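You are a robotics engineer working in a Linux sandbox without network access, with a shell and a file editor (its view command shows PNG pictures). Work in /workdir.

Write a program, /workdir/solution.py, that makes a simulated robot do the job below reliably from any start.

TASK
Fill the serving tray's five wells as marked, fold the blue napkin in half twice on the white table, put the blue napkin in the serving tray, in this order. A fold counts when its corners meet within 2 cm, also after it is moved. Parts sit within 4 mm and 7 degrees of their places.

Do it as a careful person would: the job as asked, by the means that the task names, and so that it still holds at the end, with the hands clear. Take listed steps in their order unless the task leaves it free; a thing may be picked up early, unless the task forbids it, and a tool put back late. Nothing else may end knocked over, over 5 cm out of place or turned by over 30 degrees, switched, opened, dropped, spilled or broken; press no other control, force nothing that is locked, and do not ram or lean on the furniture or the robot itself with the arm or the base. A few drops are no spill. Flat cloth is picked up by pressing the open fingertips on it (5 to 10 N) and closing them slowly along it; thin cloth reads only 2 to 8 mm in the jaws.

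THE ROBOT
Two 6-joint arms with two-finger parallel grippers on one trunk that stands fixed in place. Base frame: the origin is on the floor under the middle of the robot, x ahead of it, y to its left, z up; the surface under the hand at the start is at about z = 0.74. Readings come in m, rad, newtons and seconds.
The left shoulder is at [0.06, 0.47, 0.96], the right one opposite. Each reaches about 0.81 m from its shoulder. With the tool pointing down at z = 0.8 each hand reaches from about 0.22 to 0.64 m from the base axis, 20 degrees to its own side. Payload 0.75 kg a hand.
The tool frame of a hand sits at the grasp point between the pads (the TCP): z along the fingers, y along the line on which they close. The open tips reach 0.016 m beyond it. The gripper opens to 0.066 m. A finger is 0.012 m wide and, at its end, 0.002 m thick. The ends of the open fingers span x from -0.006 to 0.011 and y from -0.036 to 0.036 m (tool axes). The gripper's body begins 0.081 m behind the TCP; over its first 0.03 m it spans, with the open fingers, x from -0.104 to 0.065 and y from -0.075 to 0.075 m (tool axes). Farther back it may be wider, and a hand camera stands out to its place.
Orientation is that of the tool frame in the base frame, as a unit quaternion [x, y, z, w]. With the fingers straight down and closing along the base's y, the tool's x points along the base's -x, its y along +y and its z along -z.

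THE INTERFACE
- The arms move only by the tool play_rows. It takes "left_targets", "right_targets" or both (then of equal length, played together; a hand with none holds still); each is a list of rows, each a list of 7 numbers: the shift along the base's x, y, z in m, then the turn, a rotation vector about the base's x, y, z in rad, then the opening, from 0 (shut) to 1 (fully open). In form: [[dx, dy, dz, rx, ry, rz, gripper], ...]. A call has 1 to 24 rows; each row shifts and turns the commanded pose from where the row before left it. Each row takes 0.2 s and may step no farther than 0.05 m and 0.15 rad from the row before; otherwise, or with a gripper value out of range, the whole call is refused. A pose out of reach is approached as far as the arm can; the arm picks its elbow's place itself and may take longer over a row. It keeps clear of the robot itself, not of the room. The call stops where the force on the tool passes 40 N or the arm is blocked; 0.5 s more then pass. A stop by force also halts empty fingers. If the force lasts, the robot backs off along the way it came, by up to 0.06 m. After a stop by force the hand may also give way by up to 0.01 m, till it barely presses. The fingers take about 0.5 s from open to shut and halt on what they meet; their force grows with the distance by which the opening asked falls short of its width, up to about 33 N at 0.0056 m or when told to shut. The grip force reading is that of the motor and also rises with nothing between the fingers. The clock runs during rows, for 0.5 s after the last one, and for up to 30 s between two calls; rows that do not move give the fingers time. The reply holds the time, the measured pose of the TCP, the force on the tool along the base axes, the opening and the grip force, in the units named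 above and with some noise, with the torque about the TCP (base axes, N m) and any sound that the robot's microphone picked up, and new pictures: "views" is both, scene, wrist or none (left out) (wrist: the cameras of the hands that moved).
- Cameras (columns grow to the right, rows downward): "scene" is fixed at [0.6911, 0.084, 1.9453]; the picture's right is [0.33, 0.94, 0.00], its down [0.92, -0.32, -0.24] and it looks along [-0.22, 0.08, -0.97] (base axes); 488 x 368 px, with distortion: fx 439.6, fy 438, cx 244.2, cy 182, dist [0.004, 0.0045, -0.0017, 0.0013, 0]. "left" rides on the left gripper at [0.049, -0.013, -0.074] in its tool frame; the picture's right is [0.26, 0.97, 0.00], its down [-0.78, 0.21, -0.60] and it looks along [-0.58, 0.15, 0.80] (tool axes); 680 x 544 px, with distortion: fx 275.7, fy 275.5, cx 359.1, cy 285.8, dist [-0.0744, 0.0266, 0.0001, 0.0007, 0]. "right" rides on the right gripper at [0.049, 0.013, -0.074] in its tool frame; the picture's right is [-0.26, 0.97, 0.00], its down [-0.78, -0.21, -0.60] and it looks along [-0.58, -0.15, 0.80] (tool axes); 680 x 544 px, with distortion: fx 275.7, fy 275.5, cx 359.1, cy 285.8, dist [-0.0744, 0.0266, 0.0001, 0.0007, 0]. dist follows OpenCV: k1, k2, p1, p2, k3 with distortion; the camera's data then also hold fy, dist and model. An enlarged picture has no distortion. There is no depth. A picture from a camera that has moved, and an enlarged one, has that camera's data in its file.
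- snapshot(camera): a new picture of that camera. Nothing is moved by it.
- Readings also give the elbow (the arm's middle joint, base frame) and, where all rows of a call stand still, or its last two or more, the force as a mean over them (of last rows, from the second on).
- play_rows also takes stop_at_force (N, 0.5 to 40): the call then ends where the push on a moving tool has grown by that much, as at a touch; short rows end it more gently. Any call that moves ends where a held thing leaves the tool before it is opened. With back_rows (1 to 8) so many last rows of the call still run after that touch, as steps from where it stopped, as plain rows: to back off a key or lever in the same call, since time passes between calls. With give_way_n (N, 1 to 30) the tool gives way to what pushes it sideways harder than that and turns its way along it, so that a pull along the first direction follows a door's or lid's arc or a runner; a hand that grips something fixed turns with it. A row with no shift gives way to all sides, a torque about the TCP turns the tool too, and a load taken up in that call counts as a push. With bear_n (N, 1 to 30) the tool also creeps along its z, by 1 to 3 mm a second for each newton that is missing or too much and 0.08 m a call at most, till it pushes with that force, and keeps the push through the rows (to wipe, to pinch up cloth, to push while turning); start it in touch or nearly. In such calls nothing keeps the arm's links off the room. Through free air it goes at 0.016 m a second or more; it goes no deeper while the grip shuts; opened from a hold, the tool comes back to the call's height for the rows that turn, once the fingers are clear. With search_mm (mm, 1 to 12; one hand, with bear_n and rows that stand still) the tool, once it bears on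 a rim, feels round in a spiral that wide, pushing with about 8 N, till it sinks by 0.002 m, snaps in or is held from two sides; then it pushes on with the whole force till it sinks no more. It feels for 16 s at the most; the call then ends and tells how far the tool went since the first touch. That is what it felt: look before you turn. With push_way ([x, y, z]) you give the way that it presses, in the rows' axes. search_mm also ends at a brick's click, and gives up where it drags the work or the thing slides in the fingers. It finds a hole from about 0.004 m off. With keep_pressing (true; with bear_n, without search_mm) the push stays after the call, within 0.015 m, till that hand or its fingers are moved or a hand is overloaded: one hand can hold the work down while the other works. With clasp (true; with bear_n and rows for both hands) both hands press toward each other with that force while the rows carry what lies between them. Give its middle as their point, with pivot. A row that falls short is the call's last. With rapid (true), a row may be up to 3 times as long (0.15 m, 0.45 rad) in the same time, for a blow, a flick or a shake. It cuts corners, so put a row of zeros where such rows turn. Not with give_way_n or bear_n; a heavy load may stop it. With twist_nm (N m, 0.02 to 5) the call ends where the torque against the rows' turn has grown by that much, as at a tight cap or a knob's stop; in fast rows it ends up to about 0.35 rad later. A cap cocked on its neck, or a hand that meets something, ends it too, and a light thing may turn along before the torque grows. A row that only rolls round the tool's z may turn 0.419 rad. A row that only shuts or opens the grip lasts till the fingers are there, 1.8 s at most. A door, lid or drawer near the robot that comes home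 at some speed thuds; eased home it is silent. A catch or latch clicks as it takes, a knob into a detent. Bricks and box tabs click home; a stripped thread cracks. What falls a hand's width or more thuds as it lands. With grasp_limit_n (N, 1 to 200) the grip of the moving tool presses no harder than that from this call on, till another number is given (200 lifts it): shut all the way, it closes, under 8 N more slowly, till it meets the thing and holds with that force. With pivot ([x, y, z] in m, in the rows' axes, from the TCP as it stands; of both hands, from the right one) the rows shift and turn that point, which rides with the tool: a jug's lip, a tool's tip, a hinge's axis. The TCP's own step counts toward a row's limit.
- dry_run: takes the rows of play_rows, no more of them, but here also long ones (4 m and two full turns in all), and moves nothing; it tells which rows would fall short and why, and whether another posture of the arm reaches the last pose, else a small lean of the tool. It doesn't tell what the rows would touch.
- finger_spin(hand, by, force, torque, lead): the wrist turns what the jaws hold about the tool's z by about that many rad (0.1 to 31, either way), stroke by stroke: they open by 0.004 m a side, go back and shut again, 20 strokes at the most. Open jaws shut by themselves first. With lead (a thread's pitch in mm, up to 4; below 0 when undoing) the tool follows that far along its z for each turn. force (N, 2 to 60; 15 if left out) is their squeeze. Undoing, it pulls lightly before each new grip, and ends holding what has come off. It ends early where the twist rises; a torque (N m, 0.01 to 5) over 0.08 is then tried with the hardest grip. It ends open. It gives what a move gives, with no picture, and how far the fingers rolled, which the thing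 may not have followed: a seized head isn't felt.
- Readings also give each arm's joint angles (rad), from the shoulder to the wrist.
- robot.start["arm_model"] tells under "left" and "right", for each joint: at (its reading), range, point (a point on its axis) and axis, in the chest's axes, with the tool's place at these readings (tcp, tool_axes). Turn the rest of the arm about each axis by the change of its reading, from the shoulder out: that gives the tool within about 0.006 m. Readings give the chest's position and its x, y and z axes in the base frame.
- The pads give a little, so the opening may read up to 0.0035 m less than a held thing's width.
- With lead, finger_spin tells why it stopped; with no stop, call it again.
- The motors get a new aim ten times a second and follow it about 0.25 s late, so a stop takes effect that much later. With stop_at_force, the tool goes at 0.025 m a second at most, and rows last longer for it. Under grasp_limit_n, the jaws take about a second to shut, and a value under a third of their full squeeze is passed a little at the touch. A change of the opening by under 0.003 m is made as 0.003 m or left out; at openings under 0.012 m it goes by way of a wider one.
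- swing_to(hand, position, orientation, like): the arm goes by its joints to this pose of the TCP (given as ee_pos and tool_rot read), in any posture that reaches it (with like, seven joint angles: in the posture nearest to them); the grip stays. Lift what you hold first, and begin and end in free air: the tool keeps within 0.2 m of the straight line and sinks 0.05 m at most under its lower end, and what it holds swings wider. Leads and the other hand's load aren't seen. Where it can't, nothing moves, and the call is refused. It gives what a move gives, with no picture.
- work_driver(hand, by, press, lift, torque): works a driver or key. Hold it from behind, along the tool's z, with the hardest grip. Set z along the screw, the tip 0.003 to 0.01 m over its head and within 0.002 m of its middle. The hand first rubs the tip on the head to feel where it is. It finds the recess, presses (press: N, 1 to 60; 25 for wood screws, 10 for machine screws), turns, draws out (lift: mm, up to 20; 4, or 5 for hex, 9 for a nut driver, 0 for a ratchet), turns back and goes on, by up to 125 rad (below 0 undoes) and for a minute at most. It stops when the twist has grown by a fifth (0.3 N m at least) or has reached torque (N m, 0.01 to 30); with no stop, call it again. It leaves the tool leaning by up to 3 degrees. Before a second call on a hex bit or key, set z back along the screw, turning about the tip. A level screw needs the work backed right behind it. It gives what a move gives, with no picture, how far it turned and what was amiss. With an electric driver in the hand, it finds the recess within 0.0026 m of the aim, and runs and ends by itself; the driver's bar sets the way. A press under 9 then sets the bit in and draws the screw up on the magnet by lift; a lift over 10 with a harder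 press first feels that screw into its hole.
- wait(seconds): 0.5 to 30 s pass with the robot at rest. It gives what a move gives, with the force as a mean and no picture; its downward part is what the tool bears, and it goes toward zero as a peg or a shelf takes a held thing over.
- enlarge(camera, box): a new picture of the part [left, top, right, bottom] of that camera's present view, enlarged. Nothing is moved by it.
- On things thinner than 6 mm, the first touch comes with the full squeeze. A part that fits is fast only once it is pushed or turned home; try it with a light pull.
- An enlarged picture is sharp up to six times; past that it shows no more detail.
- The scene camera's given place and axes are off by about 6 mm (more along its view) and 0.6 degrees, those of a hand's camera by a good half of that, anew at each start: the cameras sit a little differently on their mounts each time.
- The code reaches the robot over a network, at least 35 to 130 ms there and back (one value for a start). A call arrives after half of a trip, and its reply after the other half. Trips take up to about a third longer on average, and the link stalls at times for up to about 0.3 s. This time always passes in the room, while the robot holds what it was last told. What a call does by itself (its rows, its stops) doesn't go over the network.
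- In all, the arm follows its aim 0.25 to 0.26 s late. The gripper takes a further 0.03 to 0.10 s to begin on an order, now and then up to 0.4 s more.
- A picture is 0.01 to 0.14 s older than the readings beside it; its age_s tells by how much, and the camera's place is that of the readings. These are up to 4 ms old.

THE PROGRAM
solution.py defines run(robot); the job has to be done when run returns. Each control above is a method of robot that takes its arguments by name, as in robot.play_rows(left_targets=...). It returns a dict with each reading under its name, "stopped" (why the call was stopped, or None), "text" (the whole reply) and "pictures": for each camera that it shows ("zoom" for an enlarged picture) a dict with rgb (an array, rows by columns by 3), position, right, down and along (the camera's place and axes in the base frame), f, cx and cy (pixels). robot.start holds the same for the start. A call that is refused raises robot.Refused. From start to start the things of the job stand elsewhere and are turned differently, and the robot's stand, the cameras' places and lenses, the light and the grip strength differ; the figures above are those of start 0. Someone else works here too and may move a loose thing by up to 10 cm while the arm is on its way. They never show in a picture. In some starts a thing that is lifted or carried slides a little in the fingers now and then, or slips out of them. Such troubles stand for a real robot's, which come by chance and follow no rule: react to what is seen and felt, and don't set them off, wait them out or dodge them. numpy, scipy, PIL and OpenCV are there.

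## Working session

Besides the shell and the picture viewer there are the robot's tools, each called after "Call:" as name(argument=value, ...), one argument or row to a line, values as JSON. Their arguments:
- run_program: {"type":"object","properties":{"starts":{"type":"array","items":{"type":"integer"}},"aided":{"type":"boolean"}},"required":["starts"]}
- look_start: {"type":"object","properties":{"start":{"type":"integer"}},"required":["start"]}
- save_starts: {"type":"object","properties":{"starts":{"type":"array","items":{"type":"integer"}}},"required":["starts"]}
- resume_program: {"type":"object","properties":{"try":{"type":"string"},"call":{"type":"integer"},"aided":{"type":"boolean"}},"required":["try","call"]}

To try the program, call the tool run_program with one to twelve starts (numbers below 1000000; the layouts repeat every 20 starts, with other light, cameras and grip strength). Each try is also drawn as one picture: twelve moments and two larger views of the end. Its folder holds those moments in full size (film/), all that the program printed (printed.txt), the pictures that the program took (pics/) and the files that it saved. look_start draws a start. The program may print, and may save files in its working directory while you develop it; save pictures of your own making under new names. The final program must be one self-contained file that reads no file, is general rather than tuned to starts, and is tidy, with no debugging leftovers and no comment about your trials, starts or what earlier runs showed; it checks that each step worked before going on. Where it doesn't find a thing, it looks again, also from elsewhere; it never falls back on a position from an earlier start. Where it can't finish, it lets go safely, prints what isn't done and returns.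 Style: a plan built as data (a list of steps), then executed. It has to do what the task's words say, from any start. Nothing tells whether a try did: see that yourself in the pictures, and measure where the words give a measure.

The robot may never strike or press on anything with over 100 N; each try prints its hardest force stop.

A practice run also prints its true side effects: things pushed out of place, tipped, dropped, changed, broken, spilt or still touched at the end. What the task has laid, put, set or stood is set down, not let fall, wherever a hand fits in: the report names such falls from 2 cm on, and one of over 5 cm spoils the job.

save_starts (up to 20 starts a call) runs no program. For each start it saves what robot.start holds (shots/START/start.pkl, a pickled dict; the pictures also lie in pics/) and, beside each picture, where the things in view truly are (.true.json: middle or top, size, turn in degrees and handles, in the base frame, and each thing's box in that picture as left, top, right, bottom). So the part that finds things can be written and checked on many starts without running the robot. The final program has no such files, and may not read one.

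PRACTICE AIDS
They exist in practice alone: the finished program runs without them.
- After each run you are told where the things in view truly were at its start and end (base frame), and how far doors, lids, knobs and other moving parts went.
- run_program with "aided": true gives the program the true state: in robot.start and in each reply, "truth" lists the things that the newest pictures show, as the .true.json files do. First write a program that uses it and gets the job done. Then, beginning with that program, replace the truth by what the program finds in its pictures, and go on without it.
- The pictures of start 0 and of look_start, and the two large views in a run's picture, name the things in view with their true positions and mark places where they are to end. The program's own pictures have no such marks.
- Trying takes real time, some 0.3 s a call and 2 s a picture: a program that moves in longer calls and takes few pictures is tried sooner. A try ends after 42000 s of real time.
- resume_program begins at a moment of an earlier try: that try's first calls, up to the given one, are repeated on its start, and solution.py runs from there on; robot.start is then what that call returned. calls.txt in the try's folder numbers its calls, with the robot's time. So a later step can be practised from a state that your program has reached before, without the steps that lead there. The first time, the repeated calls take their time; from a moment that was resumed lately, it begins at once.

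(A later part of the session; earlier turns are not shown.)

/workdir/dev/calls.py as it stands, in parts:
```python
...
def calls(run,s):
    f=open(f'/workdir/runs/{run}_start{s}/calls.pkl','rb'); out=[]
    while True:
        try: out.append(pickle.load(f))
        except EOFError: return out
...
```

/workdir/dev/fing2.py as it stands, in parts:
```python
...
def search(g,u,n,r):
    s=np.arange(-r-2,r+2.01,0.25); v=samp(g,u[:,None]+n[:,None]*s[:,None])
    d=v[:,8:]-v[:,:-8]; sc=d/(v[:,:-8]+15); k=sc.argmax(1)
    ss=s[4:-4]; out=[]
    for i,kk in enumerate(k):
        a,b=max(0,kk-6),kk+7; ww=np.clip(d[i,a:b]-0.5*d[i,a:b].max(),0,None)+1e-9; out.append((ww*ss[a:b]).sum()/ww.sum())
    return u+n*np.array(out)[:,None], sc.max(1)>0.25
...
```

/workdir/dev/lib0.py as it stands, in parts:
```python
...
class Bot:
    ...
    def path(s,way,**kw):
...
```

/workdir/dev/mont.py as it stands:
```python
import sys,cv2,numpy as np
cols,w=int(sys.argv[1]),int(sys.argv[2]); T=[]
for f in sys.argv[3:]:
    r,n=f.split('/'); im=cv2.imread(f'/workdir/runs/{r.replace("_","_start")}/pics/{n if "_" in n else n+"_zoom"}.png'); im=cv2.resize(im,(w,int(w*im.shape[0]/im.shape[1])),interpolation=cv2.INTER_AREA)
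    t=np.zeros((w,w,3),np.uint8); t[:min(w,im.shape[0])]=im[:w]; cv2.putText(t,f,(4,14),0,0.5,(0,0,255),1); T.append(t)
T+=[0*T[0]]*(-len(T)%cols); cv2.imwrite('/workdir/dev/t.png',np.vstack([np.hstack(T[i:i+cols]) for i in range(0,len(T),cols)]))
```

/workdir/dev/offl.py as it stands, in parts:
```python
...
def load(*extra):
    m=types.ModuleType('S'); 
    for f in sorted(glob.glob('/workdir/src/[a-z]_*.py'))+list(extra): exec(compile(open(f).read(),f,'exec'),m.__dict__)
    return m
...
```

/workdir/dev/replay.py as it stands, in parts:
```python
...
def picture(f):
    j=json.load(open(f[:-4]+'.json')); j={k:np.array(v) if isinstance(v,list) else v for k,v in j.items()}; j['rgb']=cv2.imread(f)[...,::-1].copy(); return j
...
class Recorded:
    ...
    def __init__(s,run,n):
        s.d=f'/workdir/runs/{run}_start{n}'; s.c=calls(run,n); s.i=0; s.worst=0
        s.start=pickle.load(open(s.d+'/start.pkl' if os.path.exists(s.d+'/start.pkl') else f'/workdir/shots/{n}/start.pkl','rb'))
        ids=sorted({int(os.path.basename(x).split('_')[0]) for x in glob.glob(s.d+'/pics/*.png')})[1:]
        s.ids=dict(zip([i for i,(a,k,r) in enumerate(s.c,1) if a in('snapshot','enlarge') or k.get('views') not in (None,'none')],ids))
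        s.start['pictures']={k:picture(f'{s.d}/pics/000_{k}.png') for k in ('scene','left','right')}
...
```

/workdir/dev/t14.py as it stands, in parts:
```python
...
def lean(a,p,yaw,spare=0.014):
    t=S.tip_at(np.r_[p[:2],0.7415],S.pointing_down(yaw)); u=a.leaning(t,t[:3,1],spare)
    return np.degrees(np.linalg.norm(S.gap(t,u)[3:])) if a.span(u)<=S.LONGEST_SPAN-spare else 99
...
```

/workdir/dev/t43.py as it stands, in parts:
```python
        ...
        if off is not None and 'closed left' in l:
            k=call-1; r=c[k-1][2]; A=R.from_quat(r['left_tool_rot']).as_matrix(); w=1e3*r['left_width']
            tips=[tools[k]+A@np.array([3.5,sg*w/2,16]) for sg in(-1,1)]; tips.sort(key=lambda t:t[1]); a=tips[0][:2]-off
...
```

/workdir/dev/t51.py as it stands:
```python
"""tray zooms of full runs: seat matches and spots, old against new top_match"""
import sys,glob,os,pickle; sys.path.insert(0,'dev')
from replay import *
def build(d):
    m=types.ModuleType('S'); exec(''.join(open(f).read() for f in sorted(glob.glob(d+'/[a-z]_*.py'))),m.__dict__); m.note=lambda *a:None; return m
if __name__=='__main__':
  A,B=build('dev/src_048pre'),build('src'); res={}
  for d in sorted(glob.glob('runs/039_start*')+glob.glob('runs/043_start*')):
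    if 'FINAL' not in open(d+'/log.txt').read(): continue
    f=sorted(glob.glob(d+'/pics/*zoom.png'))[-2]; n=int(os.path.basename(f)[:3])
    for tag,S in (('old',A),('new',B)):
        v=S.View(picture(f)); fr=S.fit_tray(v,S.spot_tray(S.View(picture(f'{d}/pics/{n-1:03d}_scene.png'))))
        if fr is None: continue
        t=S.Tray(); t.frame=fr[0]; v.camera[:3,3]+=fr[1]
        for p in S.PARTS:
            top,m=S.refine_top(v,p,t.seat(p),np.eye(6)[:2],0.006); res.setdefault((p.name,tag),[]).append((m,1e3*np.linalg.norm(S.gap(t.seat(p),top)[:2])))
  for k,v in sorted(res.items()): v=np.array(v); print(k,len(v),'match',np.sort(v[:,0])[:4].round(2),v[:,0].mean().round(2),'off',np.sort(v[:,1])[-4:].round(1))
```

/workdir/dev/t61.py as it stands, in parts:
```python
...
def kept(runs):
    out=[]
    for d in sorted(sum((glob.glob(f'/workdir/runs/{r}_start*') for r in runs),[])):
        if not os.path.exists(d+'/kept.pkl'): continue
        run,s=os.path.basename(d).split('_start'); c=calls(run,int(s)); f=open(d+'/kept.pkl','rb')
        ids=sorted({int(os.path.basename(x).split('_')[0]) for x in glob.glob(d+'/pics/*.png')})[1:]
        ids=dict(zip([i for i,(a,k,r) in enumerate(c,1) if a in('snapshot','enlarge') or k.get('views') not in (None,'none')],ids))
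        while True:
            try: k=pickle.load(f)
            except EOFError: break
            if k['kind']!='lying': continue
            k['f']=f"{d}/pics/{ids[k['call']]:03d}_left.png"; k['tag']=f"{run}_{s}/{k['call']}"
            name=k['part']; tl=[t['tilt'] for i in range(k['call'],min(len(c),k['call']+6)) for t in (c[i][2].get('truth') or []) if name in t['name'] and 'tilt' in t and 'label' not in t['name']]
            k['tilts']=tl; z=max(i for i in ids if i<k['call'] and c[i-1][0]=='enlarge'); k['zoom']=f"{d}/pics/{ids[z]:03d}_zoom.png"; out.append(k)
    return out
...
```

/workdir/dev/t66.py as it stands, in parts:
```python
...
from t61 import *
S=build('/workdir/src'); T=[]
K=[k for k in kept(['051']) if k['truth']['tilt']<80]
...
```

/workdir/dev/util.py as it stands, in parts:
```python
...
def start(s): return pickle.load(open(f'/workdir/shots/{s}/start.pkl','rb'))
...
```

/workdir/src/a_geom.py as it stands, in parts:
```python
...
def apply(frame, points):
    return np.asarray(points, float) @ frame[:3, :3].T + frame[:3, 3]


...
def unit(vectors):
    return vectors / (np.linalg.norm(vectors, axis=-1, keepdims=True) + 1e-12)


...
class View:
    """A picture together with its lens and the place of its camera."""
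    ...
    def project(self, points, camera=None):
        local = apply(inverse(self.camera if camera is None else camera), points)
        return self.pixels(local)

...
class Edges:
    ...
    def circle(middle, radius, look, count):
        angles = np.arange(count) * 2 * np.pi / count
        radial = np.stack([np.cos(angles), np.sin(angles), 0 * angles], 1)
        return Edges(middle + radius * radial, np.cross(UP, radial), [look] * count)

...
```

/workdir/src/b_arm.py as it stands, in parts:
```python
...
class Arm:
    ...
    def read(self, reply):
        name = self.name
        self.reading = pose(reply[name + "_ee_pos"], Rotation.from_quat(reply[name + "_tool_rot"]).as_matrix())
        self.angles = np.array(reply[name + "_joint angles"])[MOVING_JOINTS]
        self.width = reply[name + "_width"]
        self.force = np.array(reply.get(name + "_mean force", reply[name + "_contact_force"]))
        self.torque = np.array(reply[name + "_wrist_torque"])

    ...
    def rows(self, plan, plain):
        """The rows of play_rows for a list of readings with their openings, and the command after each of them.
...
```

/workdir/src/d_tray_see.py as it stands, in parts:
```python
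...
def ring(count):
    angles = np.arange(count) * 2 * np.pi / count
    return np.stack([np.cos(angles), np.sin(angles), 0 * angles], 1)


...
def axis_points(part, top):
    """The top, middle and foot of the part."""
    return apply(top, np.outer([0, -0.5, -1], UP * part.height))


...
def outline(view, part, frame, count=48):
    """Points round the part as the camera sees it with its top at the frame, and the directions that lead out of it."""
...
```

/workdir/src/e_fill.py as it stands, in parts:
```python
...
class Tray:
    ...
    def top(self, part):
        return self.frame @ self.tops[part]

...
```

```bash
cd /workdir && cat dev/t46.py | head -40; cat dev/calls.py | head -30
```

```text
import re,glob,sys
import numpy as np
np.set_printoptions(linewidth=200)
for run in sys.argv[1:]:
  offs=[]
  for d in sorted(glob.glob(f'/workdir/runs/{run}_start*'),key=lambda x:int(x.split('start')[-1])):
    t=open(d+'/log.txt').read()
    lo=re.search(r'SPREAD left off (\d+) (\[\[.*?\]\]) at (\[.*?\])',t); end=re.search(r'SPREAD END (\d+) (\[\[.*?\]\])',t)
    if not lo: print(d[-11:],re.findall('TROUBLE.*|CRASH',t)); continue
    ats=[(np.array(eval(a)),np.array(eval(b))) for a,b in re.findall(r'AT (?:drawn|half|laid) tip off (\[.*?\]) corners from goal (\[\[.*?\]\])',t)]
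    c=np.array(eval(lo.group(2))); offs.append(c[[0,3],1].mean())
    y=re.search(r'yaw (\S+) (\S+)',t)
    print(d[-11:],'held',re.search(r'held (\[.*?\])',t).group(1),'yaw',y and [round(float(v)) for v in y.groups()],'bottom',[round(a[1][1:3,1].mean()) for a in ats],'slid',' '.join(re.findall(r'end slid (\[.*?\])',t)),'tip',ats[-1][0],'x',c[[0,3],0],'off',c[[0,3],1],lo.group(1),'top',re.search(r'SPREAD left off.*top (\S+)',t).group(1),('end',-np.array(eval(end.group(2)))[[0,3],1],end.group(1)) if end else '')
  print('mean',np.mean(offs).round(1),'sd',np.std(offs).round(1))
import sys,pickle,numpy as np
def calls(run,s):
    f=open(f'/workdir/runs/{run}_start{s}/calls.pkl','rb'); out=[]
    while True:
        try: out.append(pickle.load(f))
        except EOFError: return out
def napkin(r):
    for t in r.get('truth') or []:
        if t['name']=='blue napkin': return np.array(t['own_corners'])*1e3
if __name__=='__main__':
    run=sys.argv[1]; lo,hi=map(int,sys.argv[3].split(':'))
    for s in sys.argv[2].split(','):
        c=calls(run,s); print('==',s)
        for i,(n,k,r) in list(enumerate(c,1))[lo:hi or None]:
            p=napkin(r)
            if p is not None and 'left_ee_pos' in r: print(i,(1e3*np.array(r['left_ee_pos'])-[0,0,740]).round().astype(int),round(r['left_width']*1e3,1),' '.join('%d,%d,%d'%tuple(q-[0,0,740]) for q in p))
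```

```bash
cd /workdir && grep -E "RAKED pepper" -A1500 runs/052_start33/log.txt | grep -E "^\[|foot|NOT SEATED" | awk '/foot/{c++} c>=1 && c<=18' | cut -c1-110 > /tmp/a.txt; python3 - <<'E'
import sys,re; sys.path.insert(0,'dev')
from calls import *
c=calls('052',33)
for l in open('/tmp/a.txt'):
    m=re.match(r'\[(\d+)\]',l)
    if m:
        r=c[int(m.group(1))-1][2]; t=[t for t in r.get('truth') or [] if 'pepper' in t['name'] and 'tilt' in t and 'label' not in t['name']]
        print(l.strip()[:100], [(x['centre'],x['tilt']) for x in t][:1], np.degrees(r['left_joint angles']).round(1)[[0,1,3,4,5,6]])
    else: print(l.rstrip())
E
```

```text
    foot pepper shaker [ 0.2 -4.  19.3]
[107] t=251.2 (345) | l [724.8 538.4 825.9] e[-0.2 -0.4 -0.1] F[-17.  -3.   2.] w25.7 [([0.722, 0.529, 0.811], 2)] [-6.2 56.  48.9  5.6 47.2 -6.8]
    foot pepper shaker [-0.4 -0.2 10.8]
[108] t=252.5 (348) | l [726.3 538.6 821.3] e[1.3 0.1 0.3] F[-6. -1.  3.] w25.7 [([0.723, 0.53, 0.806], 2)] [-6.2 56.6 48.8  5.6 46.5 -6.8]
    foot pepper shaker [1.  0.4 6.3]
[109] t=253.6 (350) | l [723.9 540.2 818.2] e[-1.2  2.  -0.8] F[-11.  -1.   1.] w25.7 [([0.721, 0.532, 0.803], 2)] [-6.2 56.8 48.8  4.9 46.9 -6.3]
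    foot pepper shaker [-1.2  2.2  3.1]
[110] t=254.6 (352) | l [725.8 538.  816.3] e[ 0.6 -0.4 -1.8] F[-17.  -2.   1.] w25.7 [([0.723, 0.529, 0.801], 2)] [-6.2 57.2 48.5  5.8 46.6 -6.3]
    foot pepper shaker [ 0.4 -0.4  1.4]
[111] t=255.9 (354) | l [726.7 538.4 814.4] e[ 1.3 -0.   4.3] F[-12.  -2.   4.] w25.7 [([0.724, 0.53, 0.799], 2)] [-6.2 57.5 48.4  5.8 46.1 -6.3]
    foot pepper shaker [ 1.4 -0.1 -0.9]
[112] t=257.2 (357) | l [726.7 538.6 819.1] e[ 1.3  0.5 -2. ] F[-1. -1. -4.] w25.7 [([0.724, 0.53, 0.804], 3)] [-6.2 57.6 47.1  5.3 47.8 -6.2]
    foot pepper shaker [1.4 0.7 4.1]
[113] t=258.3 (359) | l [726.7 538.8 821. ] e[0.9 0.6 1.9] F[11.  2. -4.] w25.7 [([0.724, 0.53, 0.806], 3)] [-6.2 57.5 46.7  5.3 48.4 -5.8]
    foot pepper shaker [1.  0.4 5.9]
[114] t=259.4 (361) | l [724.3 538.1 815.9] e[-1.6 -0.2 -2.2] F[-13.  -2.   1.] w25.7 [([0.721, 0.53, 0.801], 4)] [-6.2 57.9 46.7  5.3 49.  -5.8]
    foot pepper shaker [-2.2 -0.2  0.7]
[115] t=260.5 (363) | l [727.2 538.3 815.9] e[ 1.3 -0.2 -1.2] F[11.  2. -0.] w25.7 [([0.724, 0.53, 0.801], 3)] [-6.2 58.1 46.7  5.5 47.8 -5.8]
    foot pepper shaker [ 1.8 -0.1  1. ]
[116] t=261.8 (365) | l [726.5 538.7 814.1] e[0.5 0.3 4. ] F[4. 2. 2.] w25.7 [([0.723, 0.53, 0.799], 3)] [-6.2 58.1 47.   5.3 47.6 -5.7]
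    foot pepper shaker [ 0.7  0.4 -1. ]
[117] t=263.0 (368) | l [724.5 538.1 818.6] e[-1.2 -0.2 -2.5] F[17.  1. -5.] w25.5 [([0.722, 0.53, 0.803], 3)] [-6.2 57.5 47.2  5.3 48.4 -5.7]
    foot pepper shaker [-1.2 -0.   3.4]
[118] t=264.1 (370) | l [724.7 538.1 820.8] e[-1.  -0.   1.7] F[-3. -1. -3.] w25.5 [([0.721, 0.529, 0.806], 4)] [-6.2 57.4 46.8  5.3 49.2 -5.7]
    foot pepper shaker [-1.7 -0.4  5.7]
[119] t=265.2 (372) | l [727.3 538.8 819.3] e[1.4 0.4 1.3] F[3. 0. 2.] w25.5 [([0.724, 0.53, 0.805], 2)] [-6.2 57.5 47.4  5.3 47.4 -5.7]
    foot pepper shaker [2.1 0.7 4.6]
[120] t=266.3 (374) | l [725.2 538.7 815.7] e[-0.5  0.4 -1.4] F[-2.  1.  1.] w25.5 [([0.722, 0.53, 0.801], 3)] [-6.2 57.7 47.4  5.3 47.9 -5.7]
    foot pepper shaker [-0.8  0.2  0.5]
[121] t=267.6 (376) | l [726.8 538.9 813.5] e[1.  0.4 3.4] F[-15.  -1.   5.] w25.5 [([0.724, 0.53, 0.799], 7)] [-6.2 58.2 46.9  5.2 47.6 -5.4]
    foot pepper shaker [ 1.   0.7 -1.5]
    NOT SEATED the pepper shaker is caught on the rim
[122] t=268.7 (377) | l [729.6 540.9 837.6] e[ 2.9  1.9 -5.9] F[ 2.  1. -4.] w25.5 [([0.727, 0.532, 0.823], 7)] [-6.2 57.6 43.2  4.3 52.  -3.8]
[124] t=272.1 (384) | l [610.7 417.1 831.4] e[ 3.7 -7.2  2.6] F[ 1. -0.  4.] w25.5 [([0.607, 0.409, 0.816], 5)] [ 6.3 32.4 93.8  1.3 24.3  4.7]
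[125] t=273.6 (385) | l [607.7 424.5 802.8] e[0.6 0.2 1.9] F[ 2. -1.  2.] w25.5 [([0.605, 0.417, 0.787], 5)] [ 5.  35.3 95.7  6.8 19.  -2.1]
[126] t=275.9 (388) | l [608.5 425.3 789.7] e[  0.8   0.6 -13. ] F[ 0. -1.  3.] w25.5 [([0.606, 0.418, 0.774], 5)] [ 5.  36.9 95.9  7.1 16.7 -2.8]
[127] t=277.3 (389) | l [609.7 426.1 789.8] e[1.2 0.7 0.1] F[-0.  1.  1.] w47.6 [([0.605, 0.416, 0.773], 0)] [ 4.9 36.9 96.1  7.4 16.  -3.2]
[128] t=278.7 (391) | l [594.6 429.7 839.3] e[ 2.8  0.6 -0.4] F[ 9. -1. -4.] w47.6 [([0.605, 0.416, 0.773], 0)] [ 4.5 28.6 99.8  6.9 20.3 -2.7]
[129] t=281.8 (393) | l [ 241.7  559.8 1003.6] e[ 1.8 -0.1  3.7] F[5. 2. 2.] w47.6 | r [ 239.9 -500. [([0.605, 0.416, 0.773], 0)] [-24.7 -30.1 129.3  -1.4  80.2  -6.5]
[132] t=286.6 (400) | l [615.6 438.  909.5] e[0.5 1.7 4.4] F[-13.   2.  -1.] w65.5 [([0.605, 0.416, 0.773], 0)] [  4.4  40.5  57.6  -1.2  76.7 -41.2]
[133] t=289.5 (403) | l [610.1 378.1 904.3] e[ 2.   1.5 -0.7] F[-12.   2.  -0.] w65.5 [([0.605, 0.416, 0.773], 0)] [10.9 41.1 57.5 -1.9 76.3 45.4]
[134] t=293.3 (406) | l [609.1 423.4 839.4] e[0.6 0.7 2.6] F[ 1. -0.  3.] w49.7 [([0.605, 0.416, 0.773], 0)] [  1.7  31.3  95.6  28.8  24.8 -45.5]
[135] t=294.6 (408) | l [609.1 423.  821.6] e[ 0.3  0.6 -0.2] F[-1.  0.  3.] w49.7 [([0.605, 0.416, 0.773], 0)] [  1.7  33.5  95.7  31.2  23.3 -46. ]
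[136] t=296.1 (409) | l [610.8 423.1 790.6] e[0.6 0.5 0.8] F[ 2. -0.  2.] w49.7 [([0.605, 0.416, 0.773], 0)] [  1.6  37.5  95.7  38.1  19.8 -46.5]
[137] t=297.8 (411) | l [610.4 423.6 789.8] e[-0.4  0.5 -0.9] F[ 1. -1.  4.] w25.7 [([0.605, 0.416, 0.774], 0)] [  1.5  37.6  95.8  38.8  19.9 -47.2]
[138] t=301.0 (416) | l [728.7 544.3 833.3] e[ 1.4  3.8 -0.4] F[-4. -1.  2.] w25.7 [([0.725, 0.536, 0.817], 1)] [ -7.9  53.7  54.   12.6  40.3 -13. ]
    foot pepper shaker [ 3.3  5.1 17.5]
[139] t=302.1 (417) | l [727.4 539.7 831.6] e[ 0.7 -0.2 -2. ] F[18.  3. -3.] w25.7 [([0.722, 0.53, 0.815], 0)] [ -7.4  53.5  54.4  12.5  40.6 -12.9]
[140] t=303.3 (419) | l [726.3 539.8 830. ] e[-0.8 -0.2  3.2] F[-4.  0.  3.] w25.7 [([0.721, 0.531, 0.814], 0)] [ -7.4  53.5  54.7  12.2  40.6 -12.8]
    foot pepper shaker [-0.8 -0.  14.3]
[141] t=304.8 (421) | l [725.8 539.4 821.1] e[-0.9 -0.4 -0.6] F[-10.  -1.   2.] w25.7 [([0.721, 0.53, 0.805], 1)] [ -7.4  54.4  54.7  12.3  40.  -12.7]
```

```bash
cd /workdir && cat > dev/t67.py <<'E'
import re,glob,sys,collections
T=collections.defaultdict(list)
for run in sys.argv[1:]:
  for d in sorted(glob.glob(f'/workdir/runs/{run}_start*/log.txt')):
    s=int(d.split('start')[1].split('/')[0]); t=open(d).read()
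    for blk in re.split(r'\n    grips ',t)[1:]:
        part=blk.split()[0]; blk=blk.split('\n    righting')[0]
        feet=re.findall(r'foot \w+ \w+ \[(.*?)\]',blk)
        if not feet: continue
        m=re.search(r'NOT SEATED (.*)',blk); lean=re.search(r'lean (\S+) (\S+)',blk)
        res='ok' if not m else 'rim' if 'rim' in m.group(1) else 'moved' if 'moved' in m.group(1) else 'lost'
        T[part].append((s%20,res,len(feet),float(lean.group(1))*float(lean.group(2))))
for p,v in T.items():
    print(p,len(v),collections.Counter(x[1] for x in v),'looks>8:',sum(x[2]>8 for x in v))
    print('   rim:',[(x[0],x[3]) for x in v if x[1]=='rim']); print('   moved:',[(x[0],x[2],x[3]) for x in v if x[1]=='moved']); print('   slow ok:',[(x[0],x[2]) for x in v if x[1]=='ok' and x[2]>8])
E
python3 dev/t67.py 043 044 045 046 047 049 050 051 052
```

```text
butter 38 Counter({'ok': 34, 'rim': 3, 'moved': 1}) looks>8: 8
   rim: [(10, 22.0), (16, 16.0), (16, -22.0)]
   moved: [(3, 7, 38.0)]
   slow ok: [(1, 14), (12, 12), (3, 10), (9, 12), (13, 10)]
dip 34 Counter({'ok': 31, 'moved': 2, 'rim': 1}) looks>8: 7
   rim: [(14, 16.0)]
   moved: [(17, 7, 16.0), (10, 6, -28.0)]
   slow ok: [(4, 12), (10, 13), (14, 14), (2, 11), (4, 10), (16, 16)]
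salt 53 Counter({'ok': 47, 'rim': 6}) looks>8: 13
   rim: [(2, -38.0), (3, -38.0), (17, 0.0), (12, 16.0), (8, 8.0), (4, 0.0)]
   moved: []
   slow ok: [(2, 16), (4, 13), (4, 10), (1, 10), (8, 12), (9, 15), (13, 16)]
pepper 66 Counter({'ok': 47, 'rim': 13, 'moved': 6}) looks>8: 27
   rim: [(9, 0.0), (10, -43.0), (10, -43.0), (12, 16.0), (12, -16.0), (16, -28.0), (13, -33.0), (13, -33.0), (13, -33.0), (13, -33.0), (13, -33.0), (13, -28.0), (16, -38.0)]
   moved: [(10, 6, -43.0), (6, 1, 16.0), (10, 6, -43.0), (13, 1, -38.0), (16, 1, -43.0), (5, 8, 0.0)]
   slow ok: [(2, 9), (4, 10), (8, 9), (14, 12), (18, 10), (1, 12), (11, 10), (12, 13), (3, 12), (1, 12), (13, 13), (6, 9), (9, 9), (16, 12)]
juice 33 Counter({'ok': 29, 'rim': 4}) looks>8: 9
   rim: [(3, 16.0), (4, 0.0), (4, 0.0), (7, -8.0)]
   moved: []
   slow ok: [(4, 11), (14, 14), (17, 11), (3, 12), (7, 17)]
```

```bash
cd /workdir && grep -rl "search_mm" dev src* 2>/dev/null | head; grep -l "search" runs/*/calls.txt | cut -d/ -f2 | cut -c1-3 | uniq -c; ls dev/*.md NOTES* 2>/dev/null; cat dev/job.py
```

```text
dev/src_038/e_fill.py
dev/src_037/e_fill.py
dev/src_036/e_fill.py
"""queues jobs: job.py RUN STEP_INDEX 'starts' do 'V json' ['V json' ...]; prints try and call for each"""
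import sys, json, glob, os, time
run, step, starts, do = sys.argv[1:5]; os.makedirs('/workdir/dev/jobs', exist_ok=True)
for s in starts.split(','):
    cks = sorted(int(f.split('ck_')[1][:-4]) for f in glob.glob(f'/workdir/runs/{run}_start{s}/ck_*'))
    call = cks[int(step)]
    for v in sys.argv[5:]:
        job = {"run": run, "call": call, "V": json.loads(v)}
        if do.isdigit(): job["until"] = int(do)
        elif do != '-': job["do"] = do
        json.dump(job, open(f'/workdir/dev/jobs/{s}_{time.time():.4f}.json', 'w')); time.sleep(0.001)
    print(f'{run}_start{s}', call, 'x', len(sys.argv[5:]))
```

```bash
cd /workdir && grep -B14 -A14 "search_mm" dev/src_038/e_fill.py | cut -c1-200; for r in 036 037 038 039; do ls -d runs/${r}_* 2>/dev/null | wc -l; done; python3 - <<'E'
import sys,glob; sys.path.insert(0,'dev')
from calls import *
n=0
for d in sorted(glob.glob('runs/0[0-3]*_start*/calls.pkl')):
    run,s=d.split('/')[1].split('_start')
    try: c=calls(run,s)
    except Exception: continue
    for i,(a,k,r) in enumerate(c,1):
        if 'search_mm' in k:
            n+=1
            if n<30: print(run,s,i,k['search_mm'],k['bear_n'],[l[:230] for l in r['text'].split('\n') if not l.startswith(('left_','right_','chest','t:'))],r['stopped'])
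print(n)
E
```

```text
    def lower(height):
        body.ease(arm, apply(held, -UP * part.height), rim() + UP * height, 0.004, views="wrist")
        return foot()

    try:
        body.travel({arm: carry_way(arm, tray, part, held, over_well())}, step=0.03, views="wrist")
        if np.linalg.norm(foot()[:2]) > 0.006:
            body.travel({arm: over_well()})
        for height in (0.011, 0.006, 0.004, 0.003, 0.002):
            if np.linalg.norm(lower(height)[:2]) < 0.0008 and height < 0.01:
                break
        lower(-0.002)
        if lower(-depth - 0.0015)[2] > 0.004 - depth:
            note("SEARCH", body.grip({arm: 0.0}, rows=3, bear_n=6, search_mm=4, push_way=DOWN, views="wrist"))
            if foot()[2] > 0.004 - depth:
                raise Trouble(f"the {part.name} is caught on the rim")
    except Trouble as trouble:
        note("NOT SEATED", trouble)
        body.move({arm: raised(arm.tool, 0.03)}, step=0.015)
        return False
    body.grip({arm: 2 * part.radius + 0.008}, rows=2)
    body.travel({arm: raised(arm.aim_tool, 0.045)}, step=0.015, views="wrist")
    tray.put(part, tray.seat(part))
    return True


def put_back(body, tray, part, held, grip):
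    """Stands the held part where it was taken; grip is the tool's pose of that moment in the tray's frame."""
12
12
12
12
036 0 66 4 6 ["left joints allow a turn about the tool's z of: [1.396, -4.712]", 'the left tool went since the first touch: [-0.0046, -0.0039, -0.0077]', 'stopped in row 3 (left hand): it sank and bears again, or is held from two sides; the commanded pose is now the measured one'] stopped in row 3 (left hand): it sank and bears again, or is held from two sides; the commanded pose is now the measured one
036 1 15 4 6 ["left joints allow a turn about the tool's z of: [2.443, -3.491]", 'the left tool went since the first touch: [-0.0048, 0.0028, -0.0067]', 'stopped in row 3 (left hand): it sank and bears again, or is held from two sides; the commanded pose is now the measured one'] stopped in row 3 (left hand): it sank and bears again, or is held from two sides; the commanded pose is now the measured one
036 1 90 4 6 ["left joints allow a turn about the tool's z of: [5.236, -0.698]", 'the left tool went since the first touch: [0.0057, 0.0009, -0.0046]'] None
036 4 53 4 6 ["left joints allow a turn about the tool's z of: [1.047, -4.887]", 'the left tool went since the first touch: [-0.0013, -0.0004, -0.0122]', 'stopped in row 3 (left hand): it sank and bears again, or is held from two sides; the commanded pose is now the measured one'] stopped in row 3 (left hand): it sank and bears again, or is held from two sides; the commanded pose is now the measured one
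4
```

```bash
cd /workdir && python3 - <<'E'
import sys,glob; sys.path.insert(0,'dev')
from calls import *
c=calls('052',33)
for t in c[110][2]['truth']: print({k:v for k,v in t.items() if k!='box'})
E
python3 dev/mont.py 3 520 052_33/$(ls runs/052_start33/pics | grep left.png | awk -F_ '$1>=133' | head -1 | cut -d. -f1) 052_33/$(ls runs/052_start33/pics | grep left.png | awk -F_ '$1>=137' | head -1| cut -d. -f1) 052_33/$(ls runs/052_start33/pics | grep left.png | awk -F_ '$1>=145' | head -1| cut -d. -f1)
```

```text
{'name': 'serving tray', 'centre': [0.611, 0.399, 0.756], 'size': [0.3, 0.33, 0.032], 'yaw': 2.0, 'tilt': 0, 'foot_top_z': [0.74, 0.772]}
{'name': 'juice glass', 'centre': [0.696, 0.392, 0.786], 'size': [0.056, 0.055, 0.08], 'yaw': 2.0, 'tilt': 0, 'foot_top_z': [0.746, 0.826]}
{'name': 'green dip pot', 'centre': [0.655, 0.296, 0.769], 'size': [0.05, 0.049, 0.046], 'yaw': 2.0, 'tilt': 0, 'foot_top_z': [0.746, 0.792]}
{'name': 'yellow butter pot', 'centre': [0.57, 0.298, 0.767], 'size': [0.043, 0.042, 0.042], 'yaw': -5.0, 'tilt': 0, 'foot_top_z': [0.746, 0.788]}
{'name': 'white salt shaker', 'centre': [0.679, 0.53, 0.785], 'size': [0.027, 0.027, 0.055], 'yaw': 37.0, 'tilt': 0, 'foot_top_z': [0.758, 0.813]}
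{'name': 'black pepper shaker', 'centre': [0.724, 0.53, 0.799], 'size': [0.027, 0.027, 0.055], 'yaw': 130.0, 'tilt': 2, 'foot_top_z': [0.771, 0.827]}
{'name': 'blue napkin', 'centre': [0.434, -0.015, 0.74], 'corners': [[0.254, 0.178, 0.741], [0.245, -0.185, 0.741], [0.605, -0.201, 0.741], [0.614, 0.162, 0.741]], 'top_z': 0.742, 'own_corners': [[0.254, 0.178, 0.741], [0.245, -0.185, 0.741], [0.605, -0.201, 0.741], [0.614, 0.162, 0.741]], 'lies_open': 1.0}
{'name': 'white table', 'top': [0.52, 0.18, 0.74], 'size': [0.9, 0.61], 'yaw': -90.0}
{'name': 'serving tray', 'top': [0.612, 0.357, 0.746], 'size': [0.282, 0.23], 'yaw': 2.0}
{'name': 'blue screw cap', 'centre': [0.28, -0.508, 0.757], 'size': [0.029, 0.029, 0.034], 'yaw': 0.0, 'tilt': 0, 'foot_top_z': [0.74, 0.774]}
{'name': 'yellow screw cap', 'centre': [0.28, -0.443, 0.757], 'size': [0.029, 0.029, 0.034], 'yaw': 0.0, 'tilt': 0, 'foot_top_z': [0.74, 0.774]}
{'name': 'green screw cap', 'centre': [0.28, -0.573, 0.757], 'size': [0.029, 0.029, 0.034], 'yaw': 0.0, 'tilt': 0, 'foot_top_z': [0.74, 0.774]}
{'name': 'white dripper', 'centre': [0.355, -0.499, 0.76], 'size': [0.019, 0.019, 0.024], 'yaw': 0.0, 'tilt': 0, 'foot_top_z': [0.748, 0.772]}
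{'name': 'white dripper', 'centre': [0.355, -0.547, 0.76], 'size': [0.019, 0.019, 0.024], 'yaw': 0.0, 'tilt': 0, 'foot_top_z': [0.748, 0.772]}
{'name': 'white dripper', 'centre': [0.355, -0.451, 0.76], 'size': [0.019, 0.019, 0.024], 'yaw': 0.0, 'tilt': 0, 'foot_top_z': [0.748, 0.772]}
{'name': 'red screw cap', 'centre': [0.28, -0.378, 0.757], 'size': [0.029, 0.029, 0.034], 'yaw': 0.0, 'tilt': 0, 'foot_top_z': [0.74, 0.774]}
```

View /workdir/dev/t.png

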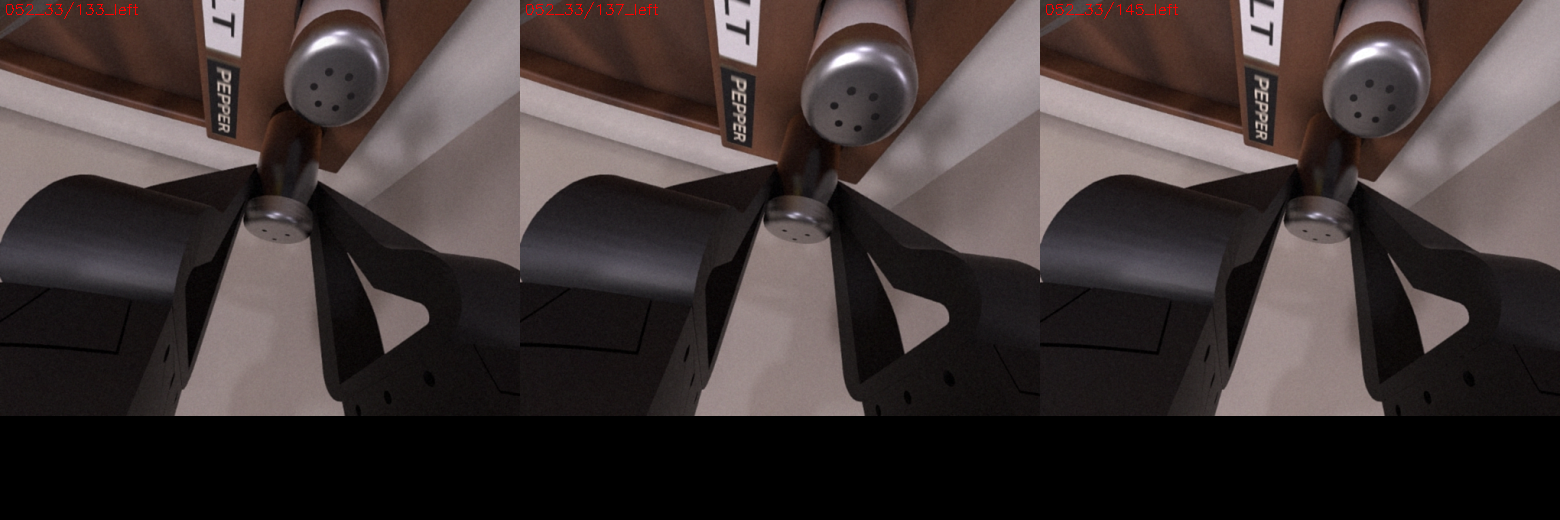

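```bash
cd /workdir && cat > dev/t68.py <<'E'
"""bias of the estimated foot place (true minus estimated), along and across the camera's line of sight"""
import re,glob,sys,collections; sys.path.insert(0,'dev')
from calls import *
from scipy.spatial.transform import Rotation as R
W=dict(juice=-0.11246,dip=-0.04316,butter=0.02012,salt=0.07341,pepper=0.12135); rows=[]; LOC={}
def find(r,n): return next((t for t in r.get('truth') or [] if n in t['name'] and 'centre' in t),None)
D=[d for run in sys.argv[1:] for d in sorted(glob.glob(f'runs/{run}_start*'))]; S0={}
for d in D:
    if not os.path.exists(d+'/start.pkl') if (os:=__import__('os')) else 0: continue
    st=pickle.load(open(d+'/start.pkl','rb'))
    if not st.get('truth') or not all(find(st,n) for n in W): continue
    t=find(st,'tray'); c=complex(*t['centre'][:2]); S0[d]=(c,t['yaw'],np.array([complex(*find(st,n)['centre'][:2]) for n in W]))
loc=np.mean([(p-c)*np.exp(-1j*np.radians(y)) for c,y,p in S0.values()],0)
for d,(c0,y0,p) in S0.items():
    run,s=d[5:].split('_start'); C=calls(run,s); a=np.r_[0,loc]; b=np.r_[c0,p]; k=np.vdot(a-a.mean(),b-b.mean()); k/=abs(k); o=b.mean()-k*a.mean()
    for blk in re.split(r'\n    grips ',open(d+'/log.txt').read())[1:]:
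        part=blk.split()[0]; blk=blk.split('\n    righting')[0]; m=re.search(r'NOT SEATED (.*)',blk); lean=re.search(r'lean (\S+) (\S+)',blk); lean=float(lean.group(1))*float(lean.group(2))
        res='ok' if not m else 'rim' if 'rim' in m.group(1) else 'moved'; n=None; E=[]
        for l in blk.split('\n'):
            if l.startswith('['): n=int(l[1:l.index(']')])
            f=re.match(r'\s+foot \w+ \w+ \[(.*?)\]',l)
            if f:
                r=C[n-1][2]; t=find(r,part); tr=find(r,'tray'); e=np.array(f.group(1).split(),float)
                if not t or not tr or t['tilt']>2 or e[2]<0.5 or abs(complex(*tr['centre'][:2])-c0)>1e-4 or tr['yaw']!=y0: continue
                x=R.from_quat(r['left_tool_rot']).as_matrix()[:,1]; u=complex(x[1],-x[0]); u/=abs(u)
                E.append((1e3*(complex(*t['centre'][:2])-o-k*complex(W[part],0.1283))-complex(*e[:2]))/u)
        if E: rows.append((part,int(s)%20,lean,res,len(re.findall('foot',blk)),np.mean(E)))
pickle.dump(rows,open('dev/t68.pkl','wb'))
for part in W:
    for lo,hi in ((-50,-25),(-25,-10),(-10,10),(10,25),(25,50)):
        v=np.array([r[5] for r in rows if r[0]==part and lo<=r[2]<hi])
        if len(v): print(part,lo,hi,len(v),'along %.1f±%.1f across %.1f±%.1f'%(v.real.mean(),v.real.std(),v.imag.mean(),v.imag.std()),[(r[1],r[3],round(float(r[5].real),1),round(float(r[5].imag),1)) for r in rows if r[0]==part and lo<=r[2]<hi and r[3]!='ok'])
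E
python3 dev/t68.py 043 044 045 046 047 049 050 051 052
```

```text
juice -50 -25 1 along 0.6±0.0 across -0.3±0.0 []
juice -25 -10 1 along 1.1±0.0 across 0.6±0.0 []
juice -10 10 14 along -0.4±0.4 across 0.4±0.6 [(4, 'rim', -1.0, -0.1), (4, 'rim', -0.5, -0.8)]
juice 10 25 8 along -0.4±0.9 across -0.8±0.4 [(3, 'rim', -0.8, -0.1)]
juice 25 50 2 along -0.6±0.5 across -0.7±0.2 []
dip -50 -25 1 along 0.6±0.0 across -0.1±0.0 []
dip -25 -10 2 along 0.6±0.8 across 0.1±0.2 []
dip -10 10 14 along 0.1±0.5 across -0.1±0.4 []
dip 10 25 8 along -0.2±0.4 across -0.1±0.5 [(14, 'rim', -0.5, 0.0), (17, 'moved', -0.4, -0.5)]
dip 25 50 3 along 0.1±0.3 across -0.1±0.2 []
butter -25 -10 2 along 0.4±0.7 across 0.3±0.8 [(16, 'rim', 1.1, 1.1)]
butter -10 10 14 along 0.2±0.5 across 0.1±0.5 []
butter 10 25 7 along -0.0±0.6 across -0.4±0.4 [(10, 'rim', 0.1, -0.8), (16, 'rim', 0.8, -0.6)]
butter 25 50 7 along 0.1±0.2 across 0.0±0.5 [(3, 'moved', 0.2, -0.1)]
salt -50 -25 9 along -1.0±0.5 across 0.3±0.5 [(2, 'rim', -1.2, 0.2), (3, 'rim', -1.8, -0.5)]
salt -25 -10 1 along -0.9±0.0 across -0.4±0.0 []
salt -10 10 23 along -0.6±0.5 across -0.6±0.5 [(4, 'rim', 0.1, -0.0)]
salt 10 25 9 along -0.4±0.4 across -0.5±0.4 [(12, 'rim', -0.6, -0.0)]
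pepper -50 -25 12 along -3.5±2.1 across -0.1±0.9 [(16, 'rim', -5.4, 1.1), (13, 'rim', -5.1, -2.0), (13, 'rim', -5.2, -0.9), (13, 'rim', -6.3, -0.9), (13, 'rim', -6.9, -0.7), (13, 'rim', -3.1, 0.6)]
pepper -25 -10 3 along -1.9±1.0 across 0.3±0.4 [(12, 'rim', -1.4, 0.2)]
pepper -10 10 18 along -1.1±0.8 across -0.7±0.7 [(9, 'rim', -1.3, -1.3), (5, 'moved', -2.6, -2.0)]
pepper 10 25 13 along -1.0±0.6 across -0.6±0.5 [(12, 'rim', -1.1, 0.3)]
```

```bash
cd /workdir && cat > dev/t69.py <<'E'
"""in-hand views of leant shakers with the model's outline"""
import sys,time,re; sys.path.insert(0,'/workdir/dev')
from t51 import *
S=build('/workdir/src')
def hand_views(runs):
    out=[]
    for d in sorted(sum((glob.glob(f'/workdir/runs/{r}_start*') for r in runs),[])):
        if not os.path.exists(d+'/kept.pkl'): continue
        run,s=os.path.basename(d).split('_start'); c=calls(run,int(s)); f=open(d+'/kept.pkl','rb'); last=-9
        ids=sorted({int(os.path.basename(x).split('_')[0]) for x in glob.glob(d+'/pics/*.png')})[1:]
        ids=dict(zip([i for i,(a,k,r) in enumerate(c,1) if a in('snapshot','enlarge') or k.get('views') not in (None,'none')],ids))
        while True:
            try: k=pickle.load(f)
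            except EOFError: break
            if k.get('kind','hand')!='hand': continue
            k['first']=k['call']>last+3; last=k['call']
            if k['call'] not in ids: continue
            k['f']=f"{d}/pics/{ids[k['call']]:03d}_left.png"; k['tag']=f"{run}_{s}/{k['call']}"; out.append(k)
    return out
def view(k):
    v=S.View(picture(k['f'])); v.camera=k['camera']; v.hidden=cv2.imdecode(k['hidden'],0); return v
if __name__=='__main__':
    T=[]
    for k in hand_views(sys.argv[1].split(',')):
        if not k['first'] or not re.search(sys.argv[2],k['part']): continue
        p=next(p for p in S.PARTS if p.name==k['part']); top=k['top']; el=S.unit(k['camera'][:3,3]-top[:3,3])@top[:3,2]
        if el>0.5: continue
        v=view(k); x,y=v.project(S.axis_points(p,top))[:2].mean(0).astype(int); r=85; z=260/2/r
        im=cv2.copyMakeBorder((255*(cv2.imread(k['f'])/255)**0.6).astype(np.uint8),200,200,200,200,0); t=cv2.resize(im[y+200-r:y+200+r,x+200-r:x+200+r],(260,260))
        for q in v.project(np.r_[S.outline(v,p,top)[0],S.apply(top,S.HOLE_RING*S.ring(12)+S.UP*S.CAP_RISE)]): cv2.circle(t,((q+.5-[x-r,y-r])*z).astype(int),1,(0,0,255),-1)
        cv2.putText(t,f"{k['tag'][1:]} {el:.2f}",(3,14),0,0.5,(0,255,255),1); T.append(t)
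    T=T[:18]; T+=[0*T[0]]*(-len(T)%6); cv2.imwrite('dev/t.png',np.vstack([np.hstack(T[i:i+6]) for i in range(0,len(T),6)]))
E
OMP_NUM_THREADS=1 python3 dev/t69.py 051,052 pepper
```

```text
(no output)
```

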